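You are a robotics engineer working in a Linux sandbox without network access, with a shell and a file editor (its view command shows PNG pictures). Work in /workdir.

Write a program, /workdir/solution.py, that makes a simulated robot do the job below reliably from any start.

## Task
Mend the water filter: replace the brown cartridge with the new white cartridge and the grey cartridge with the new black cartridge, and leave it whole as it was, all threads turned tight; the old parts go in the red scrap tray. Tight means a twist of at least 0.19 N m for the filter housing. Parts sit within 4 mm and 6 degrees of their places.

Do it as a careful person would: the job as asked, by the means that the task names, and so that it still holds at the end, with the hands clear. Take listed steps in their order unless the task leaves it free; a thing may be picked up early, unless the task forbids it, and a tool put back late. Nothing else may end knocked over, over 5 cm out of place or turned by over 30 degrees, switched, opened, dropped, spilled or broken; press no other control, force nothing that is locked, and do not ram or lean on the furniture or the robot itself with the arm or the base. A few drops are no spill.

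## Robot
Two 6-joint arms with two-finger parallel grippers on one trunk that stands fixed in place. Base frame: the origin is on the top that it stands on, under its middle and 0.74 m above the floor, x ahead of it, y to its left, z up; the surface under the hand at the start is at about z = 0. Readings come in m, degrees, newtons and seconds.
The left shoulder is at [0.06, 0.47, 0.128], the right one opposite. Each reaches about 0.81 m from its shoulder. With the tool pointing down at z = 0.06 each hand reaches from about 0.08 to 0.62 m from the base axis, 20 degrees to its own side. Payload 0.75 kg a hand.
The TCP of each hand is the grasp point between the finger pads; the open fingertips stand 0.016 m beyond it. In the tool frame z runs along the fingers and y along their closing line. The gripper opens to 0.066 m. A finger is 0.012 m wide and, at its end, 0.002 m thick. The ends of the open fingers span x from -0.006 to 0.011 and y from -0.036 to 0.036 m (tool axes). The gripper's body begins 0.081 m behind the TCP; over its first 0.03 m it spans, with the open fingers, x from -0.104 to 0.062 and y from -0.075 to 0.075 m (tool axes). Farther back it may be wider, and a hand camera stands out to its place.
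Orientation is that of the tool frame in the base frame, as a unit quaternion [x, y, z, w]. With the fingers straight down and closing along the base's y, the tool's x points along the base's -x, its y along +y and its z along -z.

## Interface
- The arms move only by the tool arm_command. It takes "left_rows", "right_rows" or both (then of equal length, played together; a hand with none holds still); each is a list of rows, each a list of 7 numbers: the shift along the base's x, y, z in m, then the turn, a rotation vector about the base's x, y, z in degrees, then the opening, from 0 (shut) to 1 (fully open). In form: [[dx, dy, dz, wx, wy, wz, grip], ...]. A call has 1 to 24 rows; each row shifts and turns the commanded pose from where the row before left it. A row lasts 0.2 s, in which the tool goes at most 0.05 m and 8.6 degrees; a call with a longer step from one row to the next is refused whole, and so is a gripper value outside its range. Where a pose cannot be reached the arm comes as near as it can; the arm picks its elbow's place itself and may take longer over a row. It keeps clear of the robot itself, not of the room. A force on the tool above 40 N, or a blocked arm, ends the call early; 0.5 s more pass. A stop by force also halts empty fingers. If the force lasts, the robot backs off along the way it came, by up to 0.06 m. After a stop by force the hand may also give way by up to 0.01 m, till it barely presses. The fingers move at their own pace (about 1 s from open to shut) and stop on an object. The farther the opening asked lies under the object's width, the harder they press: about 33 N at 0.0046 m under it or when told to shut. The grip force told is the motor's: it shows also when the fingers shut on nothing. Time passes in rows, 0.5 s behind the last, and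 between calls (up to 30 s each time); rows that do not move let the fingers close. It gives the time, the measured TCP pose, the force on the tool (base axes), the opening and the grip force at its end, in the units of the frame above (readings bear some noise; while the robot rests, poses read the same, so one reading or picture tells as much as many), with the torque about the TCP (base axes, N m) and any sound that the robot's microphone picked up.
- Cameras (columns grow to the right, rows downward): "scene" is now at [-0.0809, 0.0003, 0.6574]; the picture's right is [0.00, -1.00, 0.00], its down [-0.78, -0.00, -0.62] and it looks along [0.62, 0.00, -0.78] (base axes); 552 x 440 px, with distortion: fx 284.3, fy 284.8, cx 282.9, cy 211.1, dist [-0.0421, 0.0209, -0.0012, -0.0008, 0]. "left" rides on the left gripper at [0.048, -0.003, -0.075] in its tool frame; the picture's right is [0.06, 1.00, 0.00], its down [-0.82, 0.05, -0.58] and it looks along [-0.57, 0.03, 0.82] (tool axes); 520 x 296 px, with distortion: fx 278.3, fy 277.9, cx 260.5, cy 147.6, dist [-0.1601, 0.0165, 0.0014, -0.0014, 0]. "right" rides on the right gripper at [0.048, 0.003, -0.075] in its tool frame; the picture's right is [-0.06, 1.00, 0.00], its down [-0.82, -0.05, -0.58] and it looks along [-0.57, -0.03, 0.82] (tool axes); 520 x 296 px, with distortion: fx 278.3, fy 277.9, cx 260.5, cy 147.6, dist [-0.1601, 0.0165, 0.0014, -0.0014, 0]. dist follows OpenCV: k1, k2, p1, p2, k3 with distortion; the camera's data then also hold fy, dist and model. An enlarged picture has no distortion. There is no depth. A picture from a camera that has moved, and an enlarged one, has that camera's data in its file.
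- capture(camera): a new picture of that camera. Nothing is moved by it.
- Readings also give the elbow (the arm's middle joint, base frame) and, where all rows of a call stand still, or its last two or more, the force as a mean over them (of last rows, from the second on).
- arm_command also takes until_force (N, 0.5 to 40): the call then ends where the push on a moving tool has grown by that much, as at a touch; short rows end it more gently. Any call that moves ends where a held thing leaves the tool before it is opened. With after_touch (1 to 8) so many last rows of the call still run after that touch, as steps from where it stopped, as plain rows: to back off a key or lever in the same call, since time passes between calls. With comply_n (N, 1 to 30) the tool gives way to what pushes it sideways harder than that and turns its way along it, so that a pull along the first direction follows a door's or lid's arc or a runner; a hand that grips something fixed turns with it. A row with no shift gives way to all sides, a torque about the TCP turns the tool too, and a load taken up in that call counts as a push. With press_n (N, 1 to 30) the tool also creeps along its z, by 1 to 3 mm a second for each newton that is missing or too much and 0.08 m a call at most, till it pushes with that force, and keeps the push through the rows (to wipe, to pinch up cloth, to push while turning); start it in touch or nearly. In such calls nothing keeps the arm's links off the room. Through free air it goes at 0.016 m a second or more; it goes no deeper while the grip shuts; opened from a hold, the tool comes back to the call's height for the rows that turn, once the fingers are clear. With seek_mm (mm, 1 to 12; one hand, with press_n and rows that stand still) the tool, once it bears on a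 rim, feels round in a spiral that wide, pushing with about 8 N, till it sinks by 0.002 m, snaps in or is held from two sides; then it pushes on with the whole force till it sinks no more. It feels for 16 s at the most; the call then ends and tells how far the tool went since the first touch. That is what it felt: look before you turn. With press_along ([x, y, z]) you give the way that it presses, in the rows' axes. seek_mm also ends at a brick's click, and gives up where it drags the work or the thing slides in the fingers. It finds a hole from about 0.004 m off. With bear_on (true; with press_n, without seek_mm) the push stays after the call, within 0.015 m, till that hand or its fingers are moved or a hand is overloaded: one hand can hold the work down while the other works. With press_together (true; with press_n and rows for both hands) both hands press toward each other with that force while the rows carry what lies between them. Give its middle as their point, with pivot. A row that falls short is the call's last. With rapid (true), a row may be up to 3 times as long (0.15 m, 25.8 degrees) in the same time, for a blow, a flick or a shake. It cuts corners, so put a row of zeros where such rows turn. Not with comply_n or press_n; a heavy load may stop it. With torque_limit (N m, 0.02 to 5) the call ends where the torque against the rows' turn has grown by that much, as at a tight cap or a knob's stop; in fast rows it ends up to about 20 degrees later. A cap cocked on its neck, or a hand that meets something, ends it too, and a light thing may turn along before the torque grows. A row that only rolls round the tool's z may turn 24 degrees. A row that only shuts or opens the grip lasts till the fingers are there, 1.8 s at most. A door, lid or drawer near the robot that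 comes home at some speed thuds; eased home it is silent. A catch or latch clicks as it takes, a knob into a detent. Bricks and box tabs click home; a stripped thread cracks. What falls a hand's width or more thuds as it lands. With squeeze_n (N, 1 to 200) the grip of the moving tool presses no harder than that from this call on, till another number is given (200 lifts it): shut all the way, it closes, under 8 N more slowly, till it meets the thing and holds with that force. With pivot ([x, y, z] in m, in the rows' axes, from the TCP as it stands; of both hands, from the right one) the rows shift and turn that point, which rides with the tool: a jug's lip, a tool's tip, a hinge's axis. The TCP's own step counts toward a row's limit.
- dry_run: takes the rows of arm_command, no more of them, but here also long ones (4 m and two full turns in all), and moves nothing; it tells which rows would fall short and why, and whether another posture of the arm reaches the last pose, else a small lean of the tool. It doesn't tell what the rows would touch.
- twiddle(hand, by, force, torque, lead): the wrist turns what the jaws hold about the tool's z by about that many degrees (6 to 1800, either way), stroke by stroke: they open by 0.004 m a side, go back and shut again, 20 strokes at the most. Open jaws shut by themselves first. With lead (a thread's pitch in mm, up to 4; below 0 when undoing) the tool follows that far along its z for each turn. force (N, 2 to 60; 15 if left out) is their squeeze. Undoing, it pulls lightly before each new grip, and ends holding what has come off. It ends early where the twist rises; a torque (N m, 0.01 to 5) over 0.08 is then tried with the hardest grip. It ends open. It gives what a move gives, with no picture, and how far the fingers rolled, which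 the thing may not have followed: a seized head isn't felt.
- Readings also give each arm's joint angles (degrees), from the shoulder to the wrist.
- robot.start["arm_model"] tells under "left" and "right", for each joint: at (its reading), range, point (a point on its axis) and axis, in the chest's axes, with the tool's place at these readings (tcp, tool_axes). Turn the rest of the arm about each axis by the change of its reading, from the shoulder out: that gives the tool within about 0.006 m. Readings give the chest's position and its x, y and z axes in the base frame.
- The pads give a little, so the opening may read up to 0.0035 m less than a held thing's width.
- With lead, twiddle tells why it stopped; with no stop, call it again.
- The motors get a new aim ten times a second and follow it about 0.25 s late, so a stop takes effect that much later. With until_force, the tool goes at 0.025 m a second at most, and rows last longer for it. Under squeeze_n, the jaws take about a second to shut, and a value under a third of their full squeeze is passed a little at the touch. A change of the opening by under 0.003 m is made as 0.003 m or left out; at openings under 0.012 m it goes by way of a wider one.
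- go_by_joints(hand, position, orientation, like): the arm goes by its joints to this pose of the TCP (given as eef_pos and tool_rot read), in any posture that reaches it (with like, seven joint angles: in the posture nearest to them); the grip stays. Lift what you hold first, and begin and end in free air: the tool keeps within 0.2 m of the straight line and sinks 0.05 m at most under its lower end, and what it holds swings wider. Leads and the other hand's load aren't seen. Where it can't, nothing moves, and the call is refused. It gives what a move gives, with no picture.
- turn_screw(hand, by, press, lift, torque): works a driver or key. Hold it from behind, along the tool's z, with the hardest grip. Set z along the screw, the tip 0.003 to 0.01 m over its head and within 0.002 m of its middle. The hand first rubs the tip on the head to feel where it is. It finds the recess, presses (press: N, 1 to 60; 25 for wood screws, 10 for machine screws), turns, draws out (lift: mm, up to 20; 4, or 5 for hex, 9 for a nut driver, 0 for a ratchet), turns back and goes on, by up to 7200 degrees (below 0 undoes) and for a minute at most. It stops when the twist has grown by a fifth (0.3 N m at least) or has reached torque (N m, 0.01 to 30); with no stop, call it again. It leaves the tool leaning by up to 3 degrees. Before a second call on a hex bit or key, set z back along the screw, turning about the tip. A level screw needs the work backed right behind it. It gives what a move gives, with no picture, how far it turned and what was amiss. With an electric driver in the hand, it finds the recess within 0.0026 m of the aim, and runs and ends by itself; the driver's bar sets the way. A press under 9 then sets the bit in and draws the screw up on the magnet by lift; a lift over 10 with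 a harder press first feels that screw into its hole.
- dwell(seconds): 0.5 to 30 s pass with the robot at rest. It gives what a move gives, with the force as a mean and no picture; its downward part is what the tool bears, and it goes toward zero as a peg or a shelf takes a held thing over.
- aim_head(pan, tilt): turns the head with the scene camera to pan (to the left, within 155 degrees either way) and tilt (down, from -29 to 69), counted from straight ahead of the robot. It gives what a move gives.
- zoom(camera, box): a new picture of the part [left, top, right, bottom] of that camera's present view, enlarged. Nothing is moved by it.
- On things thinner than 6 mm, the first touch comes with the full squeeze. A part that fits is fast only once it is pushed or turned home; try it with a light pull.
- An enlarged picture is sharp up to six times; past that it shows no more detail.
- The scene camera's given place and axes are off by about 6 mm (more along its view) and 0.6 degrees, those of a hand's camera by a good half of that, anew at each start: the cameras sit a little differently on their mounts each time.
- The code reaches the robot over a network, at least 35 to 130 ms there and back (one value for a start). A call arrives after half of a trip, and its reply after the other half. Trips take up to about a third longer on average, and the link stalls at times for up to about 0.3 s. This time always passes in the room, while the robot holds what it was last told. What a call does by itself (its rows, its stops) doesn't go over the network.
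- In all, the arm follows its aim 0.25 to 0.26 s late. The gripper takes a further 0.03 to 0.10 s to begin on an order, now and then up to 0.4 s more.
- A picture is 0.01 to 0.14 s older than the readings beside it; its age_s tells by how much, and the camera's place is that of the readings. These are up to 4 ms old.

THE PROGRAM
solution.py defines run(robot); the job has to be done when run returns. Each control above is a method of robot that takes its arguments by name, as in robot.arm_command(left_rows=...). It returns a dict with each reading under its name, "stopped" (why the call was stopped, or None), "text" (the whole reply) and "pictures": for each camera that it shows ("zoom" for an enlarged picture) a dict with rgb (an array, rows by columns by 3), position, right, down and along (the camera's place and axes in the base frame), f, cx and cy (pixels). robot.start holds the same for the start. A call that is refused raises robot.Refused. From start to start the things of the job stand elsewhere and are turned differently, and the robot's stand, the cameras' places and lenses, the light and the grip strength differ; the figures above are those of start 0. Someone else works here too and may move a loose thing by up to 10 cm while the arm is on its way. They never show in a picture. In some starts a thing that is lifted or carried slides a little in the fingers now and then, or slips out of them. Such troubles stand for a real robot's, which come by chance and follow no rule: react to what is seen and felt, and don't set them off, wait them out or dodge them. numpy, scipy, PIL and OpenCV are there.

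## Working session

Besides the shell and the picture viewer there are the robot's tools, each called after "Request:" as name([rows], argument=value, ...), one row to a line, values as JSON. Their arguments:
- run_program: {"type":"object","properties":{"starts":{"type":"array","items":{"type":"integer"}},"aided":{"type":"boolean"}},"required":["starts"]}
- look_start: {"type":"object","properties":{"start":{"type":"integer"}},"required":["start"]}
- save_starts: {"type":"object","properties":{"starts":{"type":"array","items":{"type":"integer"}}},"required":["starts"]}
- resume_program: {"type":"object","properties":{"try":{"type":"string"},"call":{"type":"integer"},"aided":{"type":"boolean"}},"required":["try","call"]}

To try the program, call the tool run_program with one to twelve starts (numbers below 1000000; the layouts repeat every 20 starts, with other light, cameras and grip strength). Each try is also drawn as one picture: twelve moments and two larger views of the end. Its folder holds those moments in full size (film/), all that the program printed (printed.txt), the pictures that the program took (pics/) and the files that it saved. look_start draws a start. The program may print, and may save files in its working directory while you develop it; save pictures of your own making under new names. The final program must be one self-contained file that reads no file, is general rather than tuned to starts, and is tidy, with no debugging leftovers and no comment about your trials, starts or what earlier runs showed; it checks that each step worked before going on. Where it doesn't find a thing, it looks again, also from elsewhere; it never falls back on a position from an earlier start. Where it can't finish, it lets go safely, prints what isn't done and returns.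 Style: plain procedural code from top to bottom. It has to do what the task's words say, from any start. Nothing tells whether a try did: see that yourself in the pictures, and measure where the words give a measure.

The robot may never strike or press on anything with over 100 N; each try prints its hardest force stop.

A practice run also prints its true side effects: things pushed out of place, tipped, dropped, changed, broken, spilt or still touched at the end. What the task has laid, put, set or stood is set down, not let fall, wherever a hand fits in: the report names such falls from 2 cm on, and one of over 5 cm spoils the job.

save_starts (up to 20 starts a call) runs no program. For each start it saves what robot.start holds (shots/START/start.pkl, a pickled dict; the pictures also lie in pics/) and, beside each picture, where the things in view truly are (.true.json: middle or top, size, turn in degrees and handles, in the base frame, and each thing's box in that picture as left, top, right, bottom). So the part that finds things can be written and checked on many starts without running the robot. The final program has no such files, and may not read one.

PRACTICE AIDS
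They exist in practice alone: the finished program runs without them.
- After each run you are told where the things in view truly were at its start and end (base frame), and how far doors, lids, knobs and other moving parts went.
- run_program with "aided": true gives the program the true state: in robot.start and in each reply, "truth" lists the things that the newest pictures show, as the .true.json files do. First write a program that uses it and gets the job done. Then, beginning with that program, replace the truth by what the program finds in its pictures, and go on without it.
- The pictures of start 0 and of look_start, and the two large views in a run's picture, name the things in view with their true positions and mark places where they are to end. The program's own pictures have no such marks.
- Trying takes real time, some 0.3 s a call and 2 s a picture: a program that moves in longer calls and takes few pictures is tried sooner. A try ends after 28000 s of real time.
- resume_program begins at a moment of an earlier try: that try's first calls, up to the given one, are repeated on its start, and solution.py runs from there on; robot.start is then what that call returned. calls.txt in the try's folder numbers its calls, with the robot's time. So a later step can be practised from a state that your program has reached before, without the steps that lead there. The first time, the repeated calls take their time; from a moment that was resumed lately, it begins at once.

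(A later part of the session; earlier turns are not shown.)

```bash
cd /workdir; cat src/b_see.py
```

```text
# ------------------------------------------------------------------------------------ seeing

NEAR = 0.02

# How far a thing may be from its recorded pose (shift, turn), by what it is on. A part is on
# 'filter' when it is fast there, and in 'socket' while it is loose.
PLAY = {'table': (0.03, 0.03, 0.0007, 0.005, 0.005, 0.3),
        'socket': (0.003, 0.003, 0.01, 0.03, 0.03, 0.1),
        **dict.fromkeys(HANDS, (0.005, 0.0015, 0.006, 0.03, 0.15, 0.04))}


def as_view(camera, picture):
    told = np.eye(4)
    told[:3] = np.column_stack([picture[key] for key in ('right', 'down', 'along', 'position')])
    return {'camera': camera, 'told': told, 'arms': arms_now(), 'rgb': picture['rgb'].astype(np.float32),
            'f': np.array([picture['f'], picture.get('fy', picture['f'])]),
            'centre': np.array([picture['cx'], picture['cy']]), 'dist': picture.get('dist', [0] * 5)}


def take(camera):
    state['views'][camera] = as_view(camera, ask('capture', camera=camera)['pictures'][camera])
    return state['views'][camera]


def enlarge(camera, point, half):
    """A picture of the surroundings of a point, half metres wide to each side."""
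    view = state['views'][camera]
    seen = apply(inv(eye(view)), [point])
    size = np.array(view['rgb'].shape[1::-1], float)
    reach = size * min(half * view['f'][0] / seen[0, 2] / size[0], 0.5)
    middle = np.clip(pixels(view, seen)[0], reach, size - reach)
    box = [float(v) for v in np.r_[middle - reach, middle + reach]]
    return as_view(camera, ask('zoom', camera=camera, box=box)['pictures']['zoom'])


def eye(view, errors=None):
    """The true frame of the camera."""
    errors = state['errors'] if errors is None else errors
    camera, told = view['camera'], view['told']
    if camera in HANDS:
        told = anchor(camera, errors, view['arms']) @ inv(view['arms'][camera][0]) @ told
    return told @ frame(*errors[MOUNT[camera]].reshape(2, 3))


def pixels(view, points):
    """Where points, given in the camera's frame, lie in the picture."""
    x, y = np.clip(points[:, :2] / np.maximum(points[:, 2:], 1e-3), -1.4, 1.4).T
    k1, k2, p1, p2, _ = view['dist']
    r2 = x * x + y * y
    bend = 1 + k1 * r2 + k2 * r2 * r2
    bent = [x * bend + 2 * p1 * x * y + p2 * (r2 + 2 * x * x), y * bend + p1 * (r2 + 2 * y * y) + 2 * p2 * x * y]
    return view['centre'] + view['f'] * np.stack(bent, -1)


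def colours(view, spots):
    """The picture's colours at a table of pixel positions; NaN outside it."""
    spots = spots.astype(np.float32)
    return cv2.remap(view['rgb'], spots[..., 0], spots[..., 1], cv2.INTER_LINEAR, borderValue=(np.nan,) * 3)


def tone(rgb):
    """Redness, blueness and lightness, on a scale that the light's strength hardly changes."""
    red, green, blue = np.moveaxis(np.log(rgb + 12), -1, 0)
    return np.stack([red - green, blue - green, (red + green + blue) / 3], -1)


def is_black(rgb):
    return rgb.max(-1) < 58


def looks(rgb, colour):
    red, blue, light = np.moveaxis(tone(rgb), -1, 0)
    if colour == 'blue':
        return (blue - red > 0.85) & (blue > 0.1)
    if colour == 'green':
        return (red < -0.45) & (blue < -0.1)
    if colour == 'red':
        return red > 0.7
    if colour == 'brown':
        return (red > 0.08) & (red < 0.65) & (blue < -0.25)
    if colour in ('white', 'grey'):
        return (abs(red) < 0.22) & (abs(blue) < 0.4) & (light > (4.5 if colour == 'white' else 3.9))
    return is_black(rgb) if colour == 'black' else light < 5.0


def is_edge(inside, outside, colour):
    """Whether two colours fit the inner and the outer side of a piece's outline."""
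    step = tone(inside) - tone(outside)
    if colour == 'hole':
        return step[..., 2] < -0.35
    if colour in ('white', 'grey', 'brown'):
        weight = (1, 1, 0.5 if colour == 'brown' else 0)
        return looks(inside, colour) & (norm(step * weight, axis=-1) > 0.15)
    return looks(inside, colour) & ~looks(outside, colour) & (norm(step, axis=-1) > 0.2)


def is_hidden(inside, outside, colour):
    """Whether the picture's border or the black arm covers this bit of an outline."""
    hidden = np.isnan(inside[..., 0] + outside[..., 0])
    if colour not in ('hole', 'black'):
        hidden |= is_black(inside)
    if colour != 'green':
        hidden |= is_black(outside)
    return hidden


def in_front(corners):
    """The corners of a convex piece, cut off where it comes too near the camera's plane."""
    far, near = corners[corners[:, 2] > NEAR], corners[corners[:, 2] <= NEAR][:, None]
    cuts = near + (far - near) * (NEAR - near[..., 2:]) / (far[:, 2:] - near[..., 2:])
    return np.vstack([far, cuts.reshape(-1, 3)])


def outline(view, seen_at, wanted):
    """Points along the outlines of the wanted things, where nothing else covers them.

    seen_at gives the pose of each thing in the camera's frame. The result lists, for each piece,
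    the thing, the colour, the points in the camera's frame and the outward normals in the picture.
    """
    solids = []
    for name, pose in seen_at.items():
        for part in SHAPES[things[name]['kind']]:
            corners = in_front(apply(pose, part['corners']))
            if len(corners):
                flat = corners[:, :2] / corners[:, 2:] * view['f'][0]
                order = cv2.convexHull(flat.astype(np.float32), returnPoints=False)[:, 0]
                sides = np.roll(flat[order], -1, 0) - flat[order]
                solids.append((name, part, corners[order], flat[order], sides, unit(sides[:, ::-1] * (1, -1))))
    result = []
    for name, part, corners, hull, sides, normals in solids:
        if name not in wanted or not part['colour']:
            continue
        real = np.maximum(corners[:, 2], np.roll(corners[:, 2], -1)) > NEAR + 1e-6
        ends = np.r_[0, np.cumsum(np.minimum(norm(sides, axis=1), 600) * real)]
        count = int(np.clip(ends[-1] / 3, 10, 120))
        along = (np.arange(count) + 0.5) * ends[-1] / count
        side = np.searchsorted(ends, along) - 1
        share = ((along - ends[side]) / np.diff(ends)[side])[:, None]
        points = corners[side] * (1 - share) + np.roll(corners, -1, 0)[side] * share
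        flat = points[:, :2] / points[:, 2:] * view['f'][0]
        nearest, alike = np.full(count, np.inf), np.zeros(count, bool)
        for other, cover, _, rim, _, outward in solids:
            if rim is hull or (rim.min(0) > flat.max(0) + 3).any() or (rim.max(0) < flat.min(0) - 3).any():
                continue
            back = inv(seen_at[other])
            slope = points @ back[:3, :3].T @ FACES.T
            entry = np.where(slope < 0, (cover['bounds'] - FACES @ back[:3, 3]) / np.minimum(slope, -1e-9), 0).max(1)
            nearer = ((flat @ outward.T - (rim * outward).sum(1)).max(1) < 3) & (entry < nearest)
            nearest[nearer], alike[nearer] = entry[nearer], cover['colour'] == part['colour']
        free = ~alike & (nearest > 1 - 0.002 / points[:, 2]) & (norm(points[:, :2], axis=1) < 1.2 * points[:, 2])
        if free.any():
            result.append((name, part['colour'], points[free], normals[side][free]))
    return result


def shift_scores(view, rims, shifts):
    """How well an outline fits the picture, for each of many shifts (in pixels)."""
    found = visible = total = 0
    for _, colour, points, normals in rims:
        width = np.clip((0.003 if colour == 'hole' else 0.005) * view['f'][0] / points[:, 2:], 1.5, 6)
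        spots = pixels(view, points) + shifts[:, None]
        inside, outside = colours(view, spots - normals * width), colours(view, spots + normals * width)
        shown = ~is_hidden(inside, outside, colour)
        found = found + (is_edge(inside, outside, colour) & shown).sum(1)
        visible, total = visible + shown.sum(1), total + len(points)
    return found / (0.6 * visible + 0.4 * total + 1e-9) + np.zeros(len(shifts))


def find_edges(view, spots, normals, colour, reach):
    """Looks along each normal for the edge: how far out it lies, whether found, whether visible."""
    steps = np.arange(-reach - 4, reach + 5.0)
    strip = colours(view, spots[:, None] + steps[:, None] * normals[:, None])
    inside, outside = (strip[:, 1:-7] + strip[:, 2:-6]) / 2, (strip[:, 6:-2] + strip[:, 7:-1]) / 2
    hidden = is_hidden(inside, outside, colour)
    sharpness = norm((tone(strip[:, 3:-5]) - tone(strip[:, 5:-3])) * (1, 1, 0.5), axis=-1)
    score = np.where(is_edge(inside, outside, colour) & ~hidden, sharpness * np.exp(-(steps[4:-4] / reach) ** 2), 0)
    row, best = np.arange(len(spots)), np.nan_to_num(score).argmax(1)
    for _ in range(2):
        low, rise = outside[row, best] ** 2, inside[row, best] ** 2 - outside[row, best] ** 2
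        window = strip[row[:, None], best[:, None] + np.arange(1, 8)] ** 2 - low[:, None]
        filled = np.clip((window * rise[:, None]).sum(-1) / ((rise * rise).sum(-1)[:, None] + 1e-6), 0, 1)
        offset = steps[best + 4] - 3.5 + filled.sum(1)
        best = np.clip(np.round(np.nan_to_num(offset)).astype(int) + reach, 0, 2 * reach)
    found = (np.nan_to_num(score).max(1) > 0) & np.isfinite(offset)
    return offset, found, found | ~hidden[:, reach]


def seen_poses(view, errors, names, loose):
    """The poses of things in the camera's frame, with the loose one moved as estimated."""
    back = inv(eye(view, errors))
    anchors = {on: back @ anchor(on, errors, view['arms']) for on in {things[name]['on'] for name in names}}
    poses = {}
    for name in names:
        on, pose = things[name]['on'], things[name]['pose']
        poses[name] = anchors[on] @ (moved(name, errors) if name == loose else pose)
    return poses


def moved(name, errors):
    pose = things[name]['pose']
    shift, turn = errors[MOVE].reshape(2, 3)
    return about(np.zeros(3) if things[name]['on'] in HANDS else pose[:3, 3], turn, shift) @ pose


def mark_edges(view, errors, wanted, loose, width, search):
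    """Pairs the outlines' points with the edges in the picture, within width metres of them.

    With search (metres), the outline that is in doubt is first slid over the picture.
    """
    poses = seen_poses(view, errors, [name for name in things if things[name]['on'] and name != 'robot'], loose)
    rims = outline(view, poses, wanted)
    slid = [rim for rim in rims if loose in (None, rim[0])]
    shift = np.zeros(2)
    if search and slid:
        scale = view['f'][0] / np.mean([rim[2][:, 2].mean() for rim in slid])
        steps = np.linspace(-search, search, 2 * int(search / min(0.004, 5 / scale)) + 1)
        shifts = grid(steps, steps)
        scores = shift_scores(view, slid, shifts * scale) - 0.1 * norm(shifts, axis=1) / search
        shift = shifts[scores.argmax()] * scale
    marks = []
    for name, colour, points, normals in rims:
        scale = view['f'][0] / points[:, 2].mean()
        spots = pixels(view, points) + shift * (loose in (None, name))
        offset, found, visible = find_edges(view, spots, normals, colour, int(np.clip(width * scale, 3, 16)))
        marks.append({'name': name, 'points': apply(inv(poses[name]), points)[found], 'normals': normals[found],
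                      'edges': (spots + offset[:, None] * normals)[found], 'visible': visible.sum(),
                      'all': len(points), 'noise': np.hypot(0.5, 0.0003 * scale), 'scale': scale})
    return marks


def misses(views, marks, errors, loose):
    """How far each marked point lies from its edge, in units of its noise."""
    result = [np.zeros(0)]
    for view, view_marks in zip(views, marks):
        poses = seen_poses(view, errors, {mark['name'] for mark in view_marks}, loose)
        for mark in view_marks:
            gap = pixels(view, apply(poses[mark['name']], mark['points'])) - mark['edges']
            result.append((gap * mark['normals']).sum(1) / mark['noise'])
    return np.concatenate(result)


def fit(views, name, search=0.0, strict=False):
    """Matches a thing, and the filter with it, to pictures taken at one moment.

    If the thing is there, its pose and the robot's errors are brought up to date. Gives 'seen',
    'gone' or, where too little of it would show, 'hidden'.
    """
    firm = [other for other in things if things[other]['on'] == 'filter']
    loose = None if name in firm or name == 'fingers' else name
    judged = firm if name in firm else [name]
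    play = PLAY[things[name]['on']] if loose else [1.0] * 6
    doubt = np.diag(np.r_[DRIFT, SLACK_DOUBT, play] ** 2)
    doubt[:LASTING, :LASTING] += state['doubt']
    errors, weight_before = state['errors'].copy(), inv(doubt)
    for width, slide in ((0.007, search), (0.005, 0), (0.003, 0), (0.0015, 0)):
        marks = [mark_edges(view, errors, firm + [name], loose, width, slide) for view in views]
        for tolerance in (1e3 if slide else 4, width / 0.001, width / 0.0015):
            miss = misses(views, marks, errors, loose)
            slopes = np.stack([misses(views, marks, errors + 1e-5 * one, loose) - miss
                               for one in np.eye(len(errors))], 1) / 1e-5
            trust = 0.15 / (1 + (miss / tolerance) ** 2)
            weight = weight_before + slopes.T @ (slopes * trust[:, None])
            errors -= np.linalg.solve(weight, slopes.T @ (trust * miss) + weight_before @ (errors - state['errors']))
    marks = [[mark for mark in view_marks if mark['name'] in judged] for view_marks in marks]
    matched = (abs(misses(views, marks, errors, loose)) < (5 if name in ('tray', 'leaflet') else 2)).sum()
    visible, whole = [sum(mark[key] for view_marks in marks for mark in view_marks) for key in ('visible', 'all')]
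    change = (errors - state['errors'])[:LASTING]
    surprise = change @ weight_before[:LASTING, :LASTING] @ change
    state['last fit'] = 'm/v/w %d/%d/%d sur %.0f' % (matched, visible, whole, surprise)  # DEV
    if visible < max(50 if strict else 12, 0.2 * whole):
        return 'hidden'
    if matched < (0.65 if strict else 0.5) * visible or surprise > 60:
        return 'gone'
    if loose:
        things[name]['pose'] = moved(name, errors)
    state['errors'][:LASTING] = errors[:LASTING]
    state['doubt'] = inv(weight)[:LASTING, :LASTING]
    return 'seen'
```

```bash
cd /workdir; cat src/c_move.py
```

```text
# ------------------------------------------------------------------------------------ moving

HOME = {hand: frame((0.28, y, 0.33)) @ leaning(0) for hand, y in zip(HANDS, (0.5, -0.5))}


def load_of(hand):
    return next((name for name in things if things[name]['on'] == hand), None)


def gaps(points, skip=()):
    """The distance from each point to the nearest thing that is not held, up to 0.1 m."""
    gap = np.full(len(points), 0.1)
    for name, thing in things.items():
        if name not in skip and thing['on'] and thing['on'] not in HANDS:
            local = apply(inv(place_of(name)), points)
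            for part in SHAPES[thing['kind']]:
                near = np.flatnonzero(norm(local - part['middle'], axis=1) - part['radius'] < gap)
                gap[near] = np.minimum(gap[near], distance(part, local[near]))
    return gap


def hand_points(opening):
    """Points on the fingers and on the gripper's body, in the tool's frame."""
    sections = ((0.016, 0.007, 0.003), (0.002, 0.011, 0.009), (-0.014, 0.016, 0.016), (-0.03, 0.021, 0.022),
                (-0.046, 0.026, 0.028), (-0.062, 0.03, 0.034))
    fingers = [(x * half, side * (opening / 2 + out * thick), z) for z, half, thick in sections
               for x, out, side in grid((-1, 0, 1), (0, 1), (-1, 1))]
    body = grid(np.linspace(-0.104, 0.062, 9), np.linspace(-0.075, 0.075, 7), [-0.081])
    return np.vstack([fingers, body, grid((-0.13, 0.065), (-0.025, 0.025), (-0.11, -0.15)), [(0.055, 0, -0.066)]])


def room(hand, tools, opening, load=None, skip=()):
    """For each tool frame, the least gap of hand, forearm and load to the things and the table."""
    points = hand_points(opening) if load is None else np.vstack([hand_points(opening), load])
    elbow, wrist = joints(hand, tools)[0][2:4]
    forearm = wrist[:, None] + np.linspace(0, 1, 7)[:, None] * (elbow - wrist)[:, None]
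    points = np.concatenate([apply(tools, points), forearm], 1)
    gap = np.minimum(gaps(points.reshape(-1, 3), skip).reshape(points.shape[:2]), points[..., 2])
    gap[:, -7:] -= 0.045
    return gap.min(1)


def strain(hand, tools):
    """How awkward each tool frame is for the arm; infinite where it cannot be reached."""
    points, axes = joints(hand, tools)
    span = norm(points[3] - points[0], axis=-1)
    pitch, swing, roll = angle(axes[3], axes[5]), angle(axes[1], axes[4]), angle(axes[4], tools[..., :3, 1])
    reached = (span > 0.2) & (span < 0.595) & (pitch > 20) & (pitch < 121) & (swing < 80) & (roll < 165)
    cost = (np.maximum(span - 0.54, 0) / 0.035) ** 2 + (roll / 130) ** 2 + (np.maximum(50 - pitch, 0) / 20) ** 2
    return np.where(reached, cost, np.inf)


def crowding(gap):
    return np.where(gap > 0.004, (np.maximum(0.025 - gap, 0) / 0.01) ** 2, np.inf)


def send(hand, rows, expected=(), **options):
    """Plays rows of shift and turn. Gives True if they ended early for an expected reason."""
    rows = [[float(v) for v in (*shift, *np.degrees(turn), state['grip'][hand])] for shift, turn in rows]
    for first in range(0, len(rows), 24):
        stopped = ask('arm_command', **{hand + '_rows': rows[first:first + 24]}, **options)['stopped']
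        if stopped and any(words in stopped for words in expected):
            return True
        if stopped:
            raise Trouble(stopped)
    return False


def move(hand, poses, step=0.03, turn_step=7.0, **options):
    """Moves the tool through true poses, at most step metres and turn_step degrees a row."""
    rows, last = [], reading(hand)
    for pose in poses:
        aim = skewed(hand, pose, joints(hand, pose), -state['errors'])
        shift, turn = difference(last, aim)
        count = int(max(norm(shift) / step, np.degrees(norm(turn)) / turn_step)) + 1
        rows += [(shift / count, turn / count)] * count
        last = aim
    return send(hand, rows, **options)


def settle(hand, pose, within=0.0015, **options):
    """Moves to a pose and works off what the soft joints leave over."""
    move(hand, [pose], **options)
    for _ in range(6):
        shift, turn = difference(anchor(hand), pose)
        if norm(shift) < within and norm(turn) < within / 0.12:
            return
        send(hand, [(np.clip(0.8 * shift, -0.02, 0.02), np.clip(0.8 * turn, -0.07, 0.07))])


def set_fingers(hand, opening):
    state['grip'][hand] = min(opening / 0.066, 1.0)
    send(hand, [(np.zeros(3), np.zeros(3))])


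def between(start, end):
    shift, turn = difference(start, end)
    count = int(max(norm(shift) / 0.015, norm(turn) / 0.1)) + 2
    return np.array([about(start[:3, 3], turn * share, shift * share) @ start for share in np.linspace(0, 1, count)])


def route(hand, goal):
    """The poses of a short way to the goal that keeps the hand and its load clear."""
    start, name = anchor(hand), load_of(hand)
    load = apply(things[name]['pose'], SKIN[things[name]['kind']]) if name else None
    opening = state['reply'][hand + '_opening']
    ends, random = np.array([start, goal]), np.random.default_rng(0)
    end_gaps = room(hand, ends, opening, load)

    def is_clear(tools, margin):
        away = norm(tools[:, None, :3, 3] - ends[:, :3, 3], axis=-1)
        needed = np.minimum(margin, (end_gaps - 0.003 + 0.15 * away).min(1))
        fine = np.isfinite(strain(hand, tools)) | (away[:, 0] < 0.02)
        fine[fine] = room(hand, tools[fine], opening, load) >= needed[fine]
        return fine

    if is_clear(between(start, goal), 0.03).all():
        return [goal]
    nodes = [raised(end, height) for end in ends for height in (0.02, 0.05, 0.09, 0.14)]
    for end in ends[random.integers(0, 2, 500)]:
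        place = end[:3, 3] + random.normal(0, 0.1, 3) + random.uniform() * (ends[:, :3, 3].mean(0) - end[:3, 3])
        outward = place - state['shoulder'][hand]
        turn = np.degrees(np.arctan2(outward[1], outward[0]) - np.arctan2(-end[0, 1], end[1, 1]))
        node = spin(turn + random.uniform(-40, 40) if random.uniform() < 0.5 else 0) @ end
        node[:3, 3] = place
        nodes.append(node)
    nodes = np.array(nodes)
    nodes = np.concatenate([ends, nodes[is_clear(nodes, 0.025)][:200]])
    turns = np.arccos(np.clip((np.einsum('aij,bij->ab', nodes[:, :3, :3], nodes[:, :3, :3]) - 1) / 2, -1, 1))
    for margin in (0.025, 0.012):
        lengths = norm(nodes[:, None, :3, 3] - nodes[:, :3, 3], axis=-1) + 0.08 * turns + 0.04
        proven = set()
        for _ in range(500):
            before = dijkstra(lengths, indices=0, return_predecessors=True)[1]
            if before[1] < 0:
                break
            way = [1]
            while way[0]:
                way.insert(0, before[way[0]])
            for a, b in zip(way, way[1:]):
                if (a, b) not in proven and not is_clear(between(nodes[a], nodes[b]), margin).all():
                    lengths[a, b] = lengths[b, a] = 0
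                    break
                proven.add((a, b))
            else:
                return nodes[way[1:]]
    raise Trouble(f'the {hand} hand finds no clear way')


def travel(hand, goal, within=0.005):
    for pose in route(hand, goal):
        settle(hand, pose, within)


def go_home(hand):
    if norm(reading(hand)[:3, 3] - HOME[hand][:3, 3]) > 0.04:
        travel(hand, HOME[hand], 0.02)
    if state['grip'][hand] < 1:
        set_fingers(hand, 0.066)


def lower(hand, pose):
    """Goes down toward a pose in small steps till the load bears. Gives the height left over."""
    heights, asked = [], []
    for _ in range(40):
        shift, turn = difference(anchor(hand), pose)
        heights.append(-shift[2])
        if len(asked) >= 3 and sum(asked[-3:]) - (heights[-4] - heights[-1]) > 0.0065 or heights[-1] < -0.02:
            break
        asked.append(np.clip(heights[-1] / 3, 0.003, 0.008))
        gain = 0.6 if len(heights) < 2 or heights[-2] - heights[-1] > 0.0015 else 0
        send(hand, [(np.r_[gain * shift[:2], -asked[-1]], gain * turn)])
    return heights[-1]
```

```bash
cd /workdir; cat src/d_find.py
```

```text
# ----------------------------------------------------------------------------- finding things

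TABLE = ((-0.1, 0.72), (-0.72, 0.72))  # the stretch in x and y that is searched


def rest_poses(kind, lying):
    """The ways in which a thing can rest on the table."""
    if not lying:
        headings = {'cover': range(0, 180, 6), 'tray': range(0, 180, 8), 'leaflet': range(-30, 31, 4)}
        return [spin(heading) for heading in headings.get(kind, [0])]
    if kind in CARTRIDGES:
        return [spin(heading) @ frame((-0.06, 0, 0.022), (0, np.pi / 2, 0)) for heading in range(0, 180, 10)]
    if kind == 'housing':
        return [spin(heading) @ frame((-0.067, 0, 0.0405), (0, np.pi / 2 + 0.094, 0)) for heading in range(0, 360, 10)]
    return []


def candidates(view, name, rests, stretch):
    """The few poses on the table at which a thing's outline fits a picture best."""
    back, tile, found = inv(eye(view)), 0.06, []
    parts = SHAPES[things[name]['kind']]
    height = UP * apply(rests[0], [part['middle'] for part in parts])[:, 2].mean()
    colour = [part['colour'] for part in parts if part['colour']][-1]
    to_colour = cv2.distanceTransform((~looks(view['rgb'], colour)).astype(np.uint8), cv2.DIST_L2, 3)
    offsets = grid(*[(np.arange(10) - 4.5) * tile / 10] * 2, [0])
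    for middle in grid(*[np.arange(low + tile / 2, high + tile / 2, tile) for low, high in stretch], [0]):
        seen = apply(back, np.vstack([middle, middle + offsets]) + height)
        spots = pixels(view, seen)
        column, row = np.clip(spots[0], 0, np.array(to_colour.shape[::-1]) - 1).astype(int)
        away = to_colour[row, column] + norm(spots[0] - (column, row))
        if seen[0, 2] < 0.05 or away > 0.1 * view['f'][0] / seen[0, 2]:
            continue
        for rest in rests:
            pose = frame(middle) @ rest
            scores = shift_scores(view, outline(view, {name: back @ pose}, [name]), spots[1:] - spots[0])
            found.append((scores.max(), middle + offsets[scores.argmax()] + height, rest))
    best = []
    for score, middle, rest in sorted(found, key=lambda entry: -entry[0]):
        if score < 0.3 or len(best) == 5:
            break
        if all(norm(middle - other) > 0.03 for other, _ in best) and gaps(middle[None], [name, 'tray'])[0] > 0.005:
            best.append((middle, frame(middle * (1, 1, 0)) @ rest))
    return [pose for _, pose in best]


def try_pose(view, name, on, place):
    """Whether a closer look finds the thing at this place; if so, it is recorded there."""
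    before = dict(things[name])
    note(name, on, place)
    parts = SHAPES[things[name]['kind']]
    corners = apply(place, np.vstack([part['corners'] for part in parts]))
    half = 0.03 + 1.3 * norm(corners - corners.mean(0), axis=1).max()
    if fit([enlarge(view['camera'], corners.mean(0), half)], name, 0.012, strict=True) == 'seen':
        return True
    things[name] = before
    return False


def search(view, name, fallen=False):
    """Looks for a thing all over a picture: on the table, in a seat of the filter, or fallen."""
    kind = things[name]['kind']
    for lying in (False, True)[:1 + fallen]:
        rests = rest_poses(kind, lying)
        for pose in candidates(view, name, rests, TABLE) if rests else []:
            if try_pose(view, name, 'table', pose):
                return True
    return False


def survey():
    """Checks in a new picture that all loose things are where they were. Gives those that are not."""
    view = take('scene')
    gone = [name for name in things if things[name]['on'] == 'table' and name != 'robot'
            and not is_in_place(view, name)]
    for name in gone:
        things[name]['on'] = None
    for name in gone:
        search(view, name)
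    return gone


def is_in_place(view, name):
    before = place_of(name)
    return fit([view], name) != 'gone' and norm(place_of(name)[:3, 3] - before[:3, 3]) < 0.02


def viewpoints(hand, target, count):
    """Well spread tool frames from which the hand's camera sees a point, clear of the fingers."""
    tools = np.array([frame((x, y, z)) @ spin(heading) @ leaning(tilt) for x, y, z, heading, tilt in
                      grid(target[0] + np.arange(-0.2, 0.11, 0.05), target[1] + np.arange(-0.2, 0.21, 0.05),
                           (0.28, 0.33), range(-150, 151, 20), (0, 15, 30))])
    seen = np.array([apply(inv(tool @ state['camera'][hand]), [target])[0] for tool in tools])
    slope = seen[:, :2] / seen[:, 2:]
    tools = tools[(abs(slope[:, 0]) < 0.25) & (slope[:, 1] > -0.35) & (slope[:, 1] < -0.05) & (strain(hand, tools) < 2)]
    tools = tools[room(hand, tools, 0.066) > 0.045]
    traits = np.hstack([tools[:, :3, 3] / 0.15, tools[:, :3, 1], tools[:, :3, 2] * 2])
    chosen = [int(strain(hand, tools).argmin())] if len(tools) else []
    while 0 < len(chosen) < count:
        chosen.append(int(norm(traits[:, None] - traits[chosen], axis=-1).min(1).argmax()))
    return sorted(tools[chosen], key=lambda tool: tool[0, 1])


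def look_from(hand, tool):
    travel(hand, tool, 0.02)
    ask('dwell', seconds=0.5)
    return take(hand)


def locate(name):
    """Makes sure that a thing's place is known, looking with the hands too if need be."""
    if things[name]['on'] or search(take('scene'), name):
        return
    for x, y in grid((0.12, -0.12), (0.1, -0.1, 0.3, -0.3)):
        target = anchor('filter')[:3, 3] + (x, y, 0.06)
        hand = 'left' if target[1] > 0 else 'right'
        found = any(search(look_from(hand, tool), name) for tool in viewpoints(hand, target, 1))
        go_home(hand)
        if found:
            return
    raise Trouble(f'the {name} is not to be found')


def find_filter():
    """Finds the filter by its cover, and then fits all of it."""
    view = take('scene')
    rests = [spin(heading) @ frame((0, 0, COVER_SEAT)) for heading in range(-36, 37, 6)]
    for pose in candidates(view, 'cover', rests, ((0.15, 0.57), (-0.36, 0.36))):
        state['errors'][FILTER] = pose[0, 3], pose[1, 3], np.arctan2(pose[1, 0], pose[0, 0])
        for name in ('filter', 'cover', 'left housing', 'right housing'):
            things[name]['on'] = 'filter'
        if fit([enlarge('scene', pose[:3, 3] - 0.03 * UP, 0.19)], 'filter', 0.02) == 'seen':
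            return
        for name in ('filter', 'cover', 'left housing', 'right housing'):
            things[name]['on'] = None
    raise Trouble('the filter is not to be found')


def find_fingers(hand):
    """Learns from the open fingertips how the hand's camera sits."""
    things['fingers'] = {'kind': 'fingers', 'on': hand, 'pose': np.eye(4)}
    take(hand)
    fit([enlarge(hand, apply(anchor(hand), [(0, 0, 0.012)])[0], 0.06)], 'fingers', 0.012)
    del things['fingers']


def calibrate(hand, count):
    """Learns the arm's errors from views of the filter."""
    tools = viewpoints(hand, anchor('filter')[:3, 3] + 0.13 * UP, count)
    seen = 0
    for tool in tools:
        seen += fit([look_from(hand, tool)], 'filter', 0.015 if seen > 1 else 0.045) == 'seen'
    go_home(hand)
    if seen < 3:
        raise Trouble(f'the {hand} hand does not make out the filter')
```

```bash
cd /workdir; cat src/e_job.py; cat dev/tail.py
```

```text
# ------------------------------------------------------------------------ picking and placing

TILTS = range(0, 61, 5)


def grips(kind):
    """The tool frames, in a thing's own frame, with which it can be held, and their tilts."""
    return [(tilt, frame((0, 0, PINCH[kind])) @ spin(heading) @ leaning(tilt) @ frame((0, 0, -0.008)))
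            for tilt in TILTS for heading in ((90, -90) if kind == 'cover' else (0,))]


def symmetries(kind):
    """The turns that leave a thing as it is."""
    turns = [np.eye(4)] if kind == 'cover' else [spin(heading) for heading in range(0, 360, 15)]
    if kind in CARTRIDGES:
        turns += [frame((0, 0, 0.12), (np.pi, 0, 0)) @ turn for turn in turns]
    return np.array(turns)


def lift_height(kind, on):
    """How far a thing has to rise to be free of its seat."""
    if on == 'table':
        return 0.05
    return {'cover': 0.06, 'housing': 0.112}.get(kind, 0.04)


def best_pose(hand, name, grip, poses, on, costs=0.0):
    """Of these poses of a thing, and their turns, the one at which this grip suits the hand best."""
    kind = things[name]['kind']
    turns = symmetries(kind)
    costs = np.repeat(np.zeros(len(poses)) + costs, len(turns))
    poses = (np.array(poses).reshape(-1, 1, 4, 4) @ turns).reshape(-1, 4, 4)
    stages = np.array([raised(poses @ grip, lift_height(kind, on) * share) for share in (0, 0.5, 1)])
    costs = costs + strain(hand, stages).max(0) + 30 * (poses @ grip)[:, 2, 1] ** 2
    order = np.argsort(costs)[:min(np.isfinite(costs).sum(), 60)]
    if not len(order):
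        return np.inf, None
    gap = room(hand, stages[:, order].reshape(-1, 4, 4), open_for(kind), skip=[name]).reshape(3, -1).min(0)
    costs = costs[order] + crowding(gap)
    return costs.min(), poses[order[costs.argmin()]]


def open_for(kind):
    return min(WIDTH[kind] + 0.02, 0.066)


def free_spots(name):
    """Poses on bare, visible table for a thing to stand at, and how cramped each is."""
    view, cell = state['bare view'], 0.005
    cells = grid(*[np.arange(low, high, cell) for low, high in TABLE], [0])
    shape = (len(np.arange(*TABLE[0], cell)), -1)
    tones = tone(colours(view, pixels(view, apply(inv(eye(view)), cells)).reshape(*shape, 2)))
    wood = np.nanmedian(tones[(norm(cells - (0.3, 0, 0), axis=1) < 0.35).reshape(shape)], 0)
    bare = norm((tones - wood) * (1, 0.7, 0.3), axis=-1) < 0.2
    bare = cv2.medianBlur(np.pad(bare, 1).astype(np.uint8), 3)
    margin = cv2.distanceTransform(bare, cv2.DIST_L2, 3)[1:-1, 1:-1] * cell
    kind = things[name]['kind']
    poses = np.array([frame((x, y, 0)) @ spin(heading) for x, y, heading in
                      grid(np.arange(0.1, 0.57, 0.03), np.arange(-0.6, 0.61, 0.03),
                           range(0, 360, 30) if kind == 'cover' else [0])])
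    feet = apply(poses, SKIN[kind][SKIN[kind][:, 2] < 0.003] + 0.02 * UP)
    index = np.clip(((feet[..., :2] - np.array(TABLE)[:, 0]) / cell).astype(int), 0, np.array(margin.shape) - 1)
    free = margin[index[..., 0], index[..., 1]].min(1)
    poses, feet, free = poses[free > 0.02], feet[free > 0.02], free[free > 0.02]
    gap = gaps(feet.reshape(-1, 3), [name]).reshape(feet.shape[:2]).min(1)
    costs = (np.maximum(0.05 - free, 0) / 0.03) ** 2 + (np.maximum(0.09 - gap, 0) / 0.03) ** 2
    return poses[gap > 0.035], costs[gap > 0.035]


def destinations(name, where):
    """The poses that will do for a thing, their costs, and what it is then on."""
    if where == 'tray':
        poses = np.array([place_of('tray') @ frame((x, y, TRAY_FLOOR)) for x, y in
                          grid(np.linspace(-0.036, 0.036, 5), np.linspace(-0.05, 0.05, 5))])
        gap = gaps(poses[:, :3, 3] + 0.03 * UP, [name])
        return poses[gap > 0.035], np.zeros((gap > 0.035).sum()), 'table'
    if where == 'table':
        poses, costs = free_spots(name)
        in_the_middle = np.maximum(0.3 - abs(poses[:, 1, 3]), 0) / 0.1
        return poses, costs + in_the_middle + 2 * norm(poses[:, :2, 3] - place_of(name)[:2, 3], axis=1), 'table'
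    return [anchor('filter') @ state['seat'][name]], np.zeros(1), 'socket'


def plan(name, where):
    """Chooses the hand and the grip. Where no grip will do at both ends, also gives the grip
    with which the thing is to be taken on from the table."""
    kind, on = things[name]['kind'], things[name]['on']
    poses, costs, then_on = destinations(name, where)
    options = []
    for hand in HANDS:
        for tilt, grip in grips(kind):
            picking, pose = best_pose(hand, name, grip, [place_of(name)], on)
            placing = best_pose(hand, name, grip, poses, then_on, costs)[0]
            options.append({'hand': hand, 'grip': grip, 'pose': pose, 'picking': picking + (tilt / 30) ** 2,
                            'placing': placing + (tilt / 30) ** 2})
    direct = min(options, key=lambda option: option['picking'] + option['placing'])
    first, second = [min(options, key=lambda option: option[key]) for key in ('picking', 'placing')]
    if not np.isfinite(first['picking'] + second['placing']):
        raise Trouble(f'no hand can move the {name}')
    if direct['picking'] + direct['placing'] < first['picking'] + second['placing'] + 7:
        return direct, None
    return first, second


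def approach(hand, name, grip):
    """Brings the open fingers round a thing, looking at it again on the way."""
    set_fingers(hand, open_for(things[name]['kind']))
    for back in (0.07, 0.035, 0.0):
        aim = place_of(name)
        if back == 0.07:
            hover = [aim @ grip @ frame((0, 0, -far)) for far in (0.07, 0.05, 0.035)]
            travel(hand, min(hover, key=lambda tool: strain(hand, tool) > 2.5))
        else:
            settle(hand, aim @ grip @ frame((0, 0, -back)), 0.002, step=0.012)
        if fit([take(hand)], name, 0.02) == 'gone' or norm(difference(aim, place_of(name))[0]) > 0.012 + back / 5:
            raise Trouble(f'the {name} is not where it was')
        things[name]['pose'] = things[name]['pose'] @ turn_back(aim, place_of(name), things[name]['kind'])
    if norm(difference(anchor(hand), place_of(name) @ grip)[0]) > 0.0015:
        settle(hand, place_of(name) @ grip)


def turn_back(before, after, kind):
    """Undoes any turn of a round thing about its own axis, which no picture can tell."""
    turn = inv(after) @ before
    return np.eye(4) if kind == 'cover' else spin(np.degrees(np.arctan2(turn[1, 0], turn[0, 0])))


def grasp(hand, name):
    set_fingers(hand, 0)
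    if abs(state['reply'][hand + '_opening'] - WIDTH[things[name]['kind']]) > 0.004:
        raise Trouble(f'the {hand} hand has no hold of the {name}')


def inspect(hand, name, closely=True):
    """Measures how a held thing sits in the fingers."""
    if abs(state['reply'][hand + '_opening'] - WIDTH[things[name]['kind']]) > 0.008:
        raise Trouble(f'the {name} has slipped')
    views = [take(hand)]
    if closely:
        views.append(enlarge('scene', apply(place_of(name), [(0, 0, 0.04)])[0], 0.15))
    return fit(views, name, 0.012) == 'seen'


def pick(hand, name, pose, grip):
    kind, on = things[name]['kind'], things[name]['on']
    note(name, on, pose)
    approach(hand, name, grip)
    grasp(hand, name)
    start = anchor(hand)
    note(name, hand, place_of(name))
    if kind == 'housing' and on == 'socket':
        start = about(place_of(name)[:3, 3], UP * 0.25) @ start
        move(hand, [raised(start, 0.004)])
    for _ in range(4):
        move(hand, [raised(anchor(hand), 0.012)], step=0.004)
        if anchor(hand)[2, 3] > start[2, 3] + 0.014:
            break
    for share in (0.5, 1):
        settle(hand, raised(start, lift_height(kind, on) * share), 0.003, step=0.01)
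    inspect(hand, name, closely=False)


def release(hand, name, on):
    """Lets go of a thing that bears on something, and draws the hand back."""
    place = place_of(name)
    send(hand, [(0.008 * UP, np.zeros(3))])
    set_fingers(hand, open_for(things[name]['kind']))
    note(name, on, place)
    back_off(hand)


def back_off(hand):
    ways = [anchor(hand) @ frame((0, 0, -0.05)), raised(anchor(hand), 0.05), anchor(hand) @ frame((0, 0, -0.03))]
    settle(hand, min(ways, key=lambda tool: not np.isfinite(strain(hand, tool))), 0.006, step=0.012)


def carry(hand, name, where, onward=None):
    """Carries a held thing to above a place that is free, and gives that place."""
    for _ in range(4):
        poses, costs, on = destinations(name, 'table' if onward else where)
        if onward:
            poses, costs = free_spots(name)
            tools = poses[:, None] @ symmetries(things[name]['kind']) @ onward['grip']
            costs = costs + strain(onward['hand'], raised(tools, 0.05)).min(1)
        cost, goal = best_pose(hand, name, inv(things[name]['pose']), poses, on, costs)
        if not np.isfinite(cost):
            raise Trouble(f'the {hand} hand cannot reach a place for the {name}')
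        travel(hand, raised(goal, lift_height(things[name]['kind'], on)) @ inv(things[name]['pose']), 0.003)
        if on != 'table' or not survey():
            return goal, on
    raise Trouble(f'the place for the {name} keeps changing')


def bring_down(hand, name, goal, height):
    """Takes a held thing straight down to some height over its goal."""
    while True:
        tool = goal @ inv(things[name]['pose'])
        left = anchor(hand)[2, 3] - tool[2, 3] - height
        if left < 0.03:
            return settle(hand, raised(tool, height), step=0.008)
        settle(hand, raised(tool, height + left - 0.025), 0.002, step=0.008)


def set_down(hand, name, goal):
    inspect(hand, name)
    bring_down(hand, name, goal, 0.02)
    left = lower(hand, goal @ inv(things[name]['pose']))
    if left > 0.01:
        raise Trouble(f'something is under the {name}')
    release(hand, name, 'table')
    things[name]['pose'] = frame(things[name]['pose'][:3, 3] * (1, 1, 0) + goal[2, 3] * UP) @ frame(-goal[:3, 3]) @ goal


def seat(hand, name, goal):
    """Puts a held part in its seat on the filter, feeling for the way in where it has to."""
    kind = things[name]['kind']
    near = {'cover': 0.028, 'housing': 0.02}.get(kind, 0.036)
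    for _ in range(4):
        inspect(hand, name)
        settle(hand, raised(goal, lift_height(kind, 'socket')) @ inv(things[name]['pose']))
        bring_down(hand, name, goal, near)
        inspect(hand, name)
        left = lower(hand, goal @ inv(things[name]['pose']))
        heard = state['reply']['text']
        if kind not in CARTRIDGES or left > 0.004:
            send(hand, [(np.zeros(3), np.zeros(3))] * 2, expected=['sank', 'felt', 'gave up', 'snap'],
                 press_n={'cover': 20, 'housing': 8}.get(kind, 5), seek_mm=6, press_along=[0, 0, -1])
            heard += state['reply']['text']
        inspect(hand, name)
        shift, turn = difference(goal, place_of(name))
        if ('heard: snap' in heard) if kind == 'cover' else (shift[2] < 0.002 + 0.003 * (kind in CARTRIDGES)):
            release(hand, name, 'socket')
            return note(name, 'socket', goal)
        settle(hand, raised(anchor(hand), near), 0.003, step=0.006)
    raise Trouble(f'the {name} does not go into its seat')


def is_at(name, where):
    if where == 'tray':
        middle = apply(inv(place_of('tray')) @ place_of(name), [(0, 0, 0.06)])[0]
        return things[name]['on'] == 'table' and (abs(middle[:2]) < (0.07, 0.085)).all()
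    if where == 'table':
        return things[name]['on'] == 'table'
    return things[name]['on'] in ('socket', 'filter')


def bring(name, where):
    """Brings a thing to the table, the tray or its seat, by way of the table if no hand reaches both."""
    for _ in range(4):
        survey()
        state['bare view'] = state['views']['scene']
        for needed in [name] + ['tray'] * (where == 'tray'):
            locate(needed)
        if is_at(name, where):
            return
        option, onward = plan(name, where)
        hand = option['hand']
        pick(hand, name, option['pose'], option['grip'])
        goal, on = carry(hand, name, where, onward)
        (set_down if on == 'table' else seat)(hand, name, goal)
        go_home(hand)
    raise Trouble(f'the {name} does not stay where it is put')


# ------------------------------------------------------------------------------------ threads

def plan_strokes(name):
    """The hand, the grip and the sweep (degrees) that suit turning a housing on its neck."""
    foot, best = frame(place_of(name)[:3, 3] * (1, 1, 0) + HOUSING_LOOSE * UP), (np.inf,)
    for hand in HANDS:
        for tilt, grip in grips('housing')[:7]:
            for middle, sweep in grid(range(-120, 121, 15), (120, 90, 60)):
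                tools = np.array([foot @ spin(middle + sweep * share) @ grip for share in np.linspace(-0.5, 0.5, 7)])
                cost = strain(hand, tools).max() + (tilt / 15) ** 2 + 3 * 120 / sweep
                if cost < best[0]:
                    cost += crowding(room(hand, raised(tools, -0.009), 0.058, skip=[name]).min() + 0.01)
                    best = min(best, (cost, hand, spin(middle) @ grip, sweep), key=lambda option: option[0])
    if not np.isfinite(best[0]):
        raise Trouble(f'no hand can turn the {name}')
    return best[1:]


def thread_height(name):
    """Measures how high a housing sits on its neck."""
    things[name]['on'] = 'socket'
    if fit([enlarge('scene', place_of(name)[:3, 3] + 0.04 * UP, 0.12)], name, 0.008) == 'gone':
        raise Trouble(f'the {name} is not on its neck')
    return things[name]['pose'][2, 3]


def on_neck(name, height):
    things[name].update(on='socket', pose=frame(things[name]['neck'] + np.clip(height, HOUSING_TIGHT, HOUSING_LOOSE) * UP))
    return frame(place_of(name)[:3, 3])


def stroke(hand, name, grip, sweep, **options):
    """Takes hold of a housing's knob and turns it by sweep degrees, following the thread."""
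    height = things[name]['pose'][2, 3]
    headings = np.linspace(-sweep / 2, sweep / 2, 9)
    foot = on_neck(name, height)
    now = np.degrees(difference(foot @ grip, anchor(hand))[1][2])
    move(hand, [foot @ spin(heading) @ grip for heading in np.linspace(now, headings[0], int(abs(now - headings[0]) / 16) + 2)[1:]], turn_step=8.3)
    settle(hand, foot @ spin(headings[0]) @ grip)
    grasp(hand, name)
    poses = [on_neck(name, height + (heading - headings[0]) / 360 * THREAD_PITCH) @ spin(heading) @ grip
             for heading in headings[1:]]
    return move(hand, poses, **options)


def unscrew(name):
    hand, grip, sweep = plan_strokes(name)
    on_neck(name, thread_height(name))
    approach(hand, name, inv(place_of(name)) @ frame(place_of(name)[:3, 3]) @ spin(-sweep / 2) @ grip)
    height = thread_height(name)
    for _ in range(4):
        on_neck(name, height)
        for _ in range(int((HOUSING_LOOSE - height) / THREAD_PITCH * 360 / sweep + 90 / sweep + 1)):
            stroke(hand, name, grip, sweep, turn_step=8)
            set_fingers(hand, 0.058)
        height = thread_height(name)
        if height > HOUSING_LOOSE - 0.0012:
            on_neck(name, HOUSING_LOOSE)
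            back_off(hand)
            return go_home(hand)
    raise Trouble(f'the {name} does not come loose')


def tighten(name):
    hand, grip, sweep = plan_strokes(name)
    on_neck(name, thread_height(name))
    approach(hand, name, inv(place_of(name)) @ frame(place_of(name)[:3, 3]) @ spin(sweep / 2) @ grip)
    on_neck(name, thread_height(name))
    for _ in range(int(2000 / sweep)):
        nearly_home = things[name]['pose'][2, 3] < HOUSING_TIGHT + 0.0025
        stopped = stroke(hand, name, grip, -sweep, turn_step=2.6 if nearly_home else 8,
                         torque_limit=0.3, expected=['torque'])
        for _ in range(8 if stopped else 0):
            if state['reply'][hand + '_ft_torque'][2] > TIGHTENING:
                break
            move(hand, [about(place_of(name)[:3, 3], -np.radians(1.5) * UP) @ anchor(hand)])
        twist = state['reply'][hand + '_ft_torque'][2]
        set_fingers(hand, 0.058)
        if twist > TIGHTENING:
            if thread_height(name) > HOUSING_TIGHT + 0.0015:
                raise Trouble(f'the {name} jams before it is home')
            on_neck(name, HOUSING_TIGHT)
            things[name]['on'] = 'filter'
            back_off(hand)
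            return go_home(hand)
    raise Trouble(f'the {name} does not get tight')


TIGHTENING = 0.45


# ------------------------------------------------------------------------------------ the job

def begin(robot):
    start = robot.start
    state.clear()
    things.clear()
    state.update(robot=robot, reply=start, views={}, errors=np.zeros(MOVE.stop), doubt=np.diag(FIRST_DOUBT ** 2),
                 grip=dict.fromkeys(HANDS, 1.0), seat={'cover': frame((0, 0, COVER_SEAT))})
    state['shoulder'] = {hand: np.add(start['chest position'], start['arm_model'][hand]['point'][1]) for hand in HANDS}
    state['camera'] = {hand: inv(reading(hand)) @ as_view(hand, start['pictures'][hand])['told'] for hand in HANDS}
    for kind in ('filter', 'cover', 'tray', 'leaflet', 'robot'):
        things[kind] = {'kind': kind, 'on': 'table' if kind == 'robot' else None, 'pose': np.eye(4)}
    for kind in CARTRIDGES:
        things[kind + ' cartridge'] = {'kind': kind, 'on': None, 'pose': np.eye(4)}
    things['cover']['pose'] = state['seat']['cover']
    for side, y in zip(HANDS, SOCKETS):
        things[side + ' housing'] = {'kind': 'housing', 'on': None, 'pose': frame((0, y, HOUSING_TIGHT)),
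                                     'neck': np.array([0, y, 0])}
        state['seat'][side + ' housing'] = frame((0, y, HOUSING_LOOSE))


def get_ready():
    for hand in HANDS:
        go_home(hand)
    ask('aim_head', pan=0, tilt=54)
    find_filter()
    for hand in HANDS:
        find_fingers(hand)
    look_round()
    for hand in HANDS:
        calibrate(hand, 5)


def look_round():
    view = take('scene')
    for name in ('tray', 'leaflet', 'black cartridge', 'white cartridge'):
        if not things[name]['on']:
            search(view, name)


def take_cover_off():
    things['cover']['on'] = 'socket'
    bring('cover', 'table')
    look_round()
    for hand in HANDS:
        calibrate(hand, 5)


def tell_cartridges_apart():
    """Sees through the clear housings which socket holds the brown cartridge."""
    view = enlarge('scene', anchor('filter')[:3, 3] + 0.11 * UP, 0.15)
    redness = []
    for y in SOCKETS:
        points = apply(inv(eye(view)) @ anchor('filter'), grid([-0.02], y + np.linspace(-0.008, 0.008, 5), np.linspace(0.085, 0.11, 5)))
        redness.append(np.median(tone(colours(view, pixels(view, points)[None]))[0] @ (1, -1, 0)))
    for (old, new), y in zip((('brown', 'white'), ('grey', 'black')), SOCKETS[::1 if redness[0] > redness[1] else -1]):
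        things[old + ' cartridge'].update(on='socket', pose=frame((0, y, CARTRIDGE_SEAT)))
        state['seat'][new + ' cartridge'] = frame((0, y, CARTRIDGE_SEAT))


def run(robot):
    begin(robot)
    get_ready()
    take_cover_off()
    tell_cartridges_apart()
    for side in HANDS:
        unscrew(side + ' housing')
        bring(side + ' housing', 'table')
    for old, new in (('brown', 'white'), ('grey', 'black')):
        bring(old + ' cartridge', 'tray')
        bring(new + ' cartridge', 'seat')
    for side in HANDS:
        bring(side + ' housing', 'seat')
        tighten(side + ' housing')
    bring('cover', 'seat')


# ======================================================================== DEV TAIL (not final)
import time as _time, traceback as _tb, pickle as _pk, os as _os, base64 as _b64, zlib as _zl
np.set_printoptions(precision=4, suppress=True, linewidth=220)
D = {'n': 0, 'depth': 0, 'truth': [], 'k': 0, 'log': None, 'views': []}
TRUE_NAME = {'cover': 'white filter cover', 'housing': 'filter housing', 'tray': 'red scrap tray', 'leaflet': 'leaflet', **{c: c + ' cartridge' for c in CARTRIDGES}}
HALF = {'cover': 0.036, 'housing': 0.067, 'tray': 0.02, 'leaflet': 0.133, **dict.fromkeys(CARTRIDGES, 0.06)}
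def L(*a):
    if D['log'] is None: D['log'] = open('log.txt', 'w')
    print('  ' * D['depth'] + ' '.join(str(x) for x in a), file=D['log'], flush=True)
def _err(name):
    th = things.get(name)
    if not th or not th['on'] or th['kind'] not in TRUE_NAME: return ''
    P = place_of(name); c = apply(P, [(0, 0, HALF[th['kind']])])[0]
    ts = [t for t in D['truth'] if t['name'] == TRUE_NAME[th['kind']] and 'centre' in t]
    s = 'c=%s tilt=%.1f' % (c.round(4), angle(P[:3, 2], UP))
    if th['kind'] in ('cover', 'tray', 'leaflet'): s += ' yaw=%.1f' % np.degrees(np.arctan2(P[1, 0], P[0, 0]))
    if ts:
        t = min(ts, key=lambda t: norm(c - t['centre']))
        s += ' ERR=%s ttilt=%s tyaw=%s' % (((c - t['centre']) * 1000).round(1), t['tilt'], t['yaw'])
    return s
_ask = ask
def ask(control, **k):
    r = _ask(control, **k); D['n'] += 1
    if 'truth' in r: D['truth'] = r['truth']
    if 'left_eef_pos' in r: D.setdefault('calls', []).append((D['n'], control, k, {a: b for a, b in r.items() if a not in ('pictures', 'text', 'truth')}))
    if 'left_eef_pos' in r:
        h = 'left' if 'left_rows' in k or k.get('hand') == 'left' else 'right'
        rows = np.array(k.get(h + '_rows', np.zeros((1, 7))))
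        extra = [l for l in r['text'].split('\n') if not l.startswith(('clock', 'left_', 'right_', 'chest', 'head', 'left joints', 'right joints')) and l.strip()]
        L('#%d' % D['n'], control[:5], h[0], 't=%.1f' % r['clock'], 'n=%d' % len(rows), 'd', (rows[:, :3].sum(0) * 1000).round(1), rows[:, 3:6].sum(0).round(1), 'p', np.array(r[h + '_eef_pos']),
          'F', r[h + '_wrist_force'], 'T', r[h + '_ft_torque'], 'o', r[h + '_opening'], {a: b for a, b in k.items() if 'rows' not in a} or '', r['stopped'] or '', str(extra)[:300] if extra else '')
    return r
def overlay(view, names, errors=None, loose=None):
    errors = state['errors'] if errors is None else errors
    im = cv2.resize(view['rgb'].astype(np.uint8), None, fx=2, fy=2, interpolation=cv2.INTER_LINEAR)
    poses = seen_poses(view, errors, [n for n in things if things[n]['on'] and n != 'robot'], loose)
    for n, colour, pts, nr in outline(view, poses, [n for n in things if things[n]['on']]):
        for u, v in pixels(view, pts):
            cv2.circle(im, (int(round((2 * u + 0.5) * 8)), int(round((2 * v + 0.5) * 8))), 8, (255, 0, 255) if n in names else (255, 255, 0), -1, cv2.LINE_AA, 3)
    return im
_fit = fit
def fit(views, name, *a, **k):
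    t0 = _time.process_time(); D['k'] += 1
    snap = {'views': [dict(v, rgb=v['rgb'].astype(np.uint8)) for v in views], 'name': name, 'args': (a, k), 'things': {n: dict(t) for n, t in things.items()},
            'errors': state['errors'].copy(), 'doubt': state['doubt'].copy(), 'truth': D['truth'], 'reply': {q: state['reply'][q] for q in state['reply'] if q not in ('pictures', 'text')}, 'shoulder': state['shoulder']}
    r = _fit(views, name, *a, **k)
    L('FIT%03d' % D['k'], name, things[name]['on'], [v['camera'] + ('' if any(v['dist']) else 'Z') for v in views], '->', r, state.get('last fit', ''), _err(name if name != 'filter' else 'left housing'), 'cpu %.1f' % (_time.process_time() - t0))
    if D.get('keep', True):
        for v in snap['views']: v['rgb'] = cv2.imencode('.png', v['rgb'])[1]
        _pk.dump(snap, open('fit%03d.pkl' % D['k'], 'wb'))
    return r
def checkpoint():
    keep = {k: v for k, v in state.items() if k not in ('robot', 'reply', 'views', 'bare view')}
    _pk.dump((keep, things), open('ck%04d.pkl' % D['n'], 'wb'))
def _wrap(fname, ck=False):
    f = globals()[fname]
    def g(*a, **k):
        if ck: checkpoint()
        t0 = _time.process_time()
        L('>', fname, *[x for x in a if isinstance(x, (str, int, float))], '(call %d)' % D['n']); D['depth'] += 1
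        try:
            r = f(*a, **k)
        except Trouble as e:
            D['depth'] -= 1; L('!', fname, 'TROUBLE', e); raise
        D['depth'] -= 1
        show = r
        if fname == 'plan': show = [o and {q: (round(float(w), 2) if np.isscalar(w) and not isinstance(w, str) else w) for q, w in o.items() if np.isscalar(w)} for o in r]
        L('<', fname, 'cpu %.1f' % (_time.process_time() - t0), str(show)[:200].replace('\n', ' ') if isinstance(show, (str, float, bool, list)) else '', *[_err(x) for x in a if isinstance(x, str) and x in things])
        return r
    globals()[fname] = g
for _n in 'find_filter find_fingers calibrate search survey locate plan approach pick carry set_down seat release go_home travel lower plan_strokes thread_height stroke inspect grasp recover'.split():
    if _n in globals(): _wrap(_n)
for _n in 'bring unscrew tighten take_cover_off'.split():
    if _n in globals(): _wrap(_n, True)
_run = run
def run(robot):
    D['truth'] = robot.start.get('truth', [])
    try:
        _run(robot)
    except Exception as e:
        L(_tb.format_exc()); print('FAILED', repr(e)[:200], [f.name for f in _tb.extract_tb(e.__traceback__) if f.name not in ('g', 'run')])
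    _pk.dump(({a: b for a, b in robot.start.items() if a != 'pictures'}, D.get('calls')), open('calls.pkl', 'wb'))
    print('calls', D['n'], 'clock', state['reply']['clock'], 'cpu %.0f' % _time.process_time())
```

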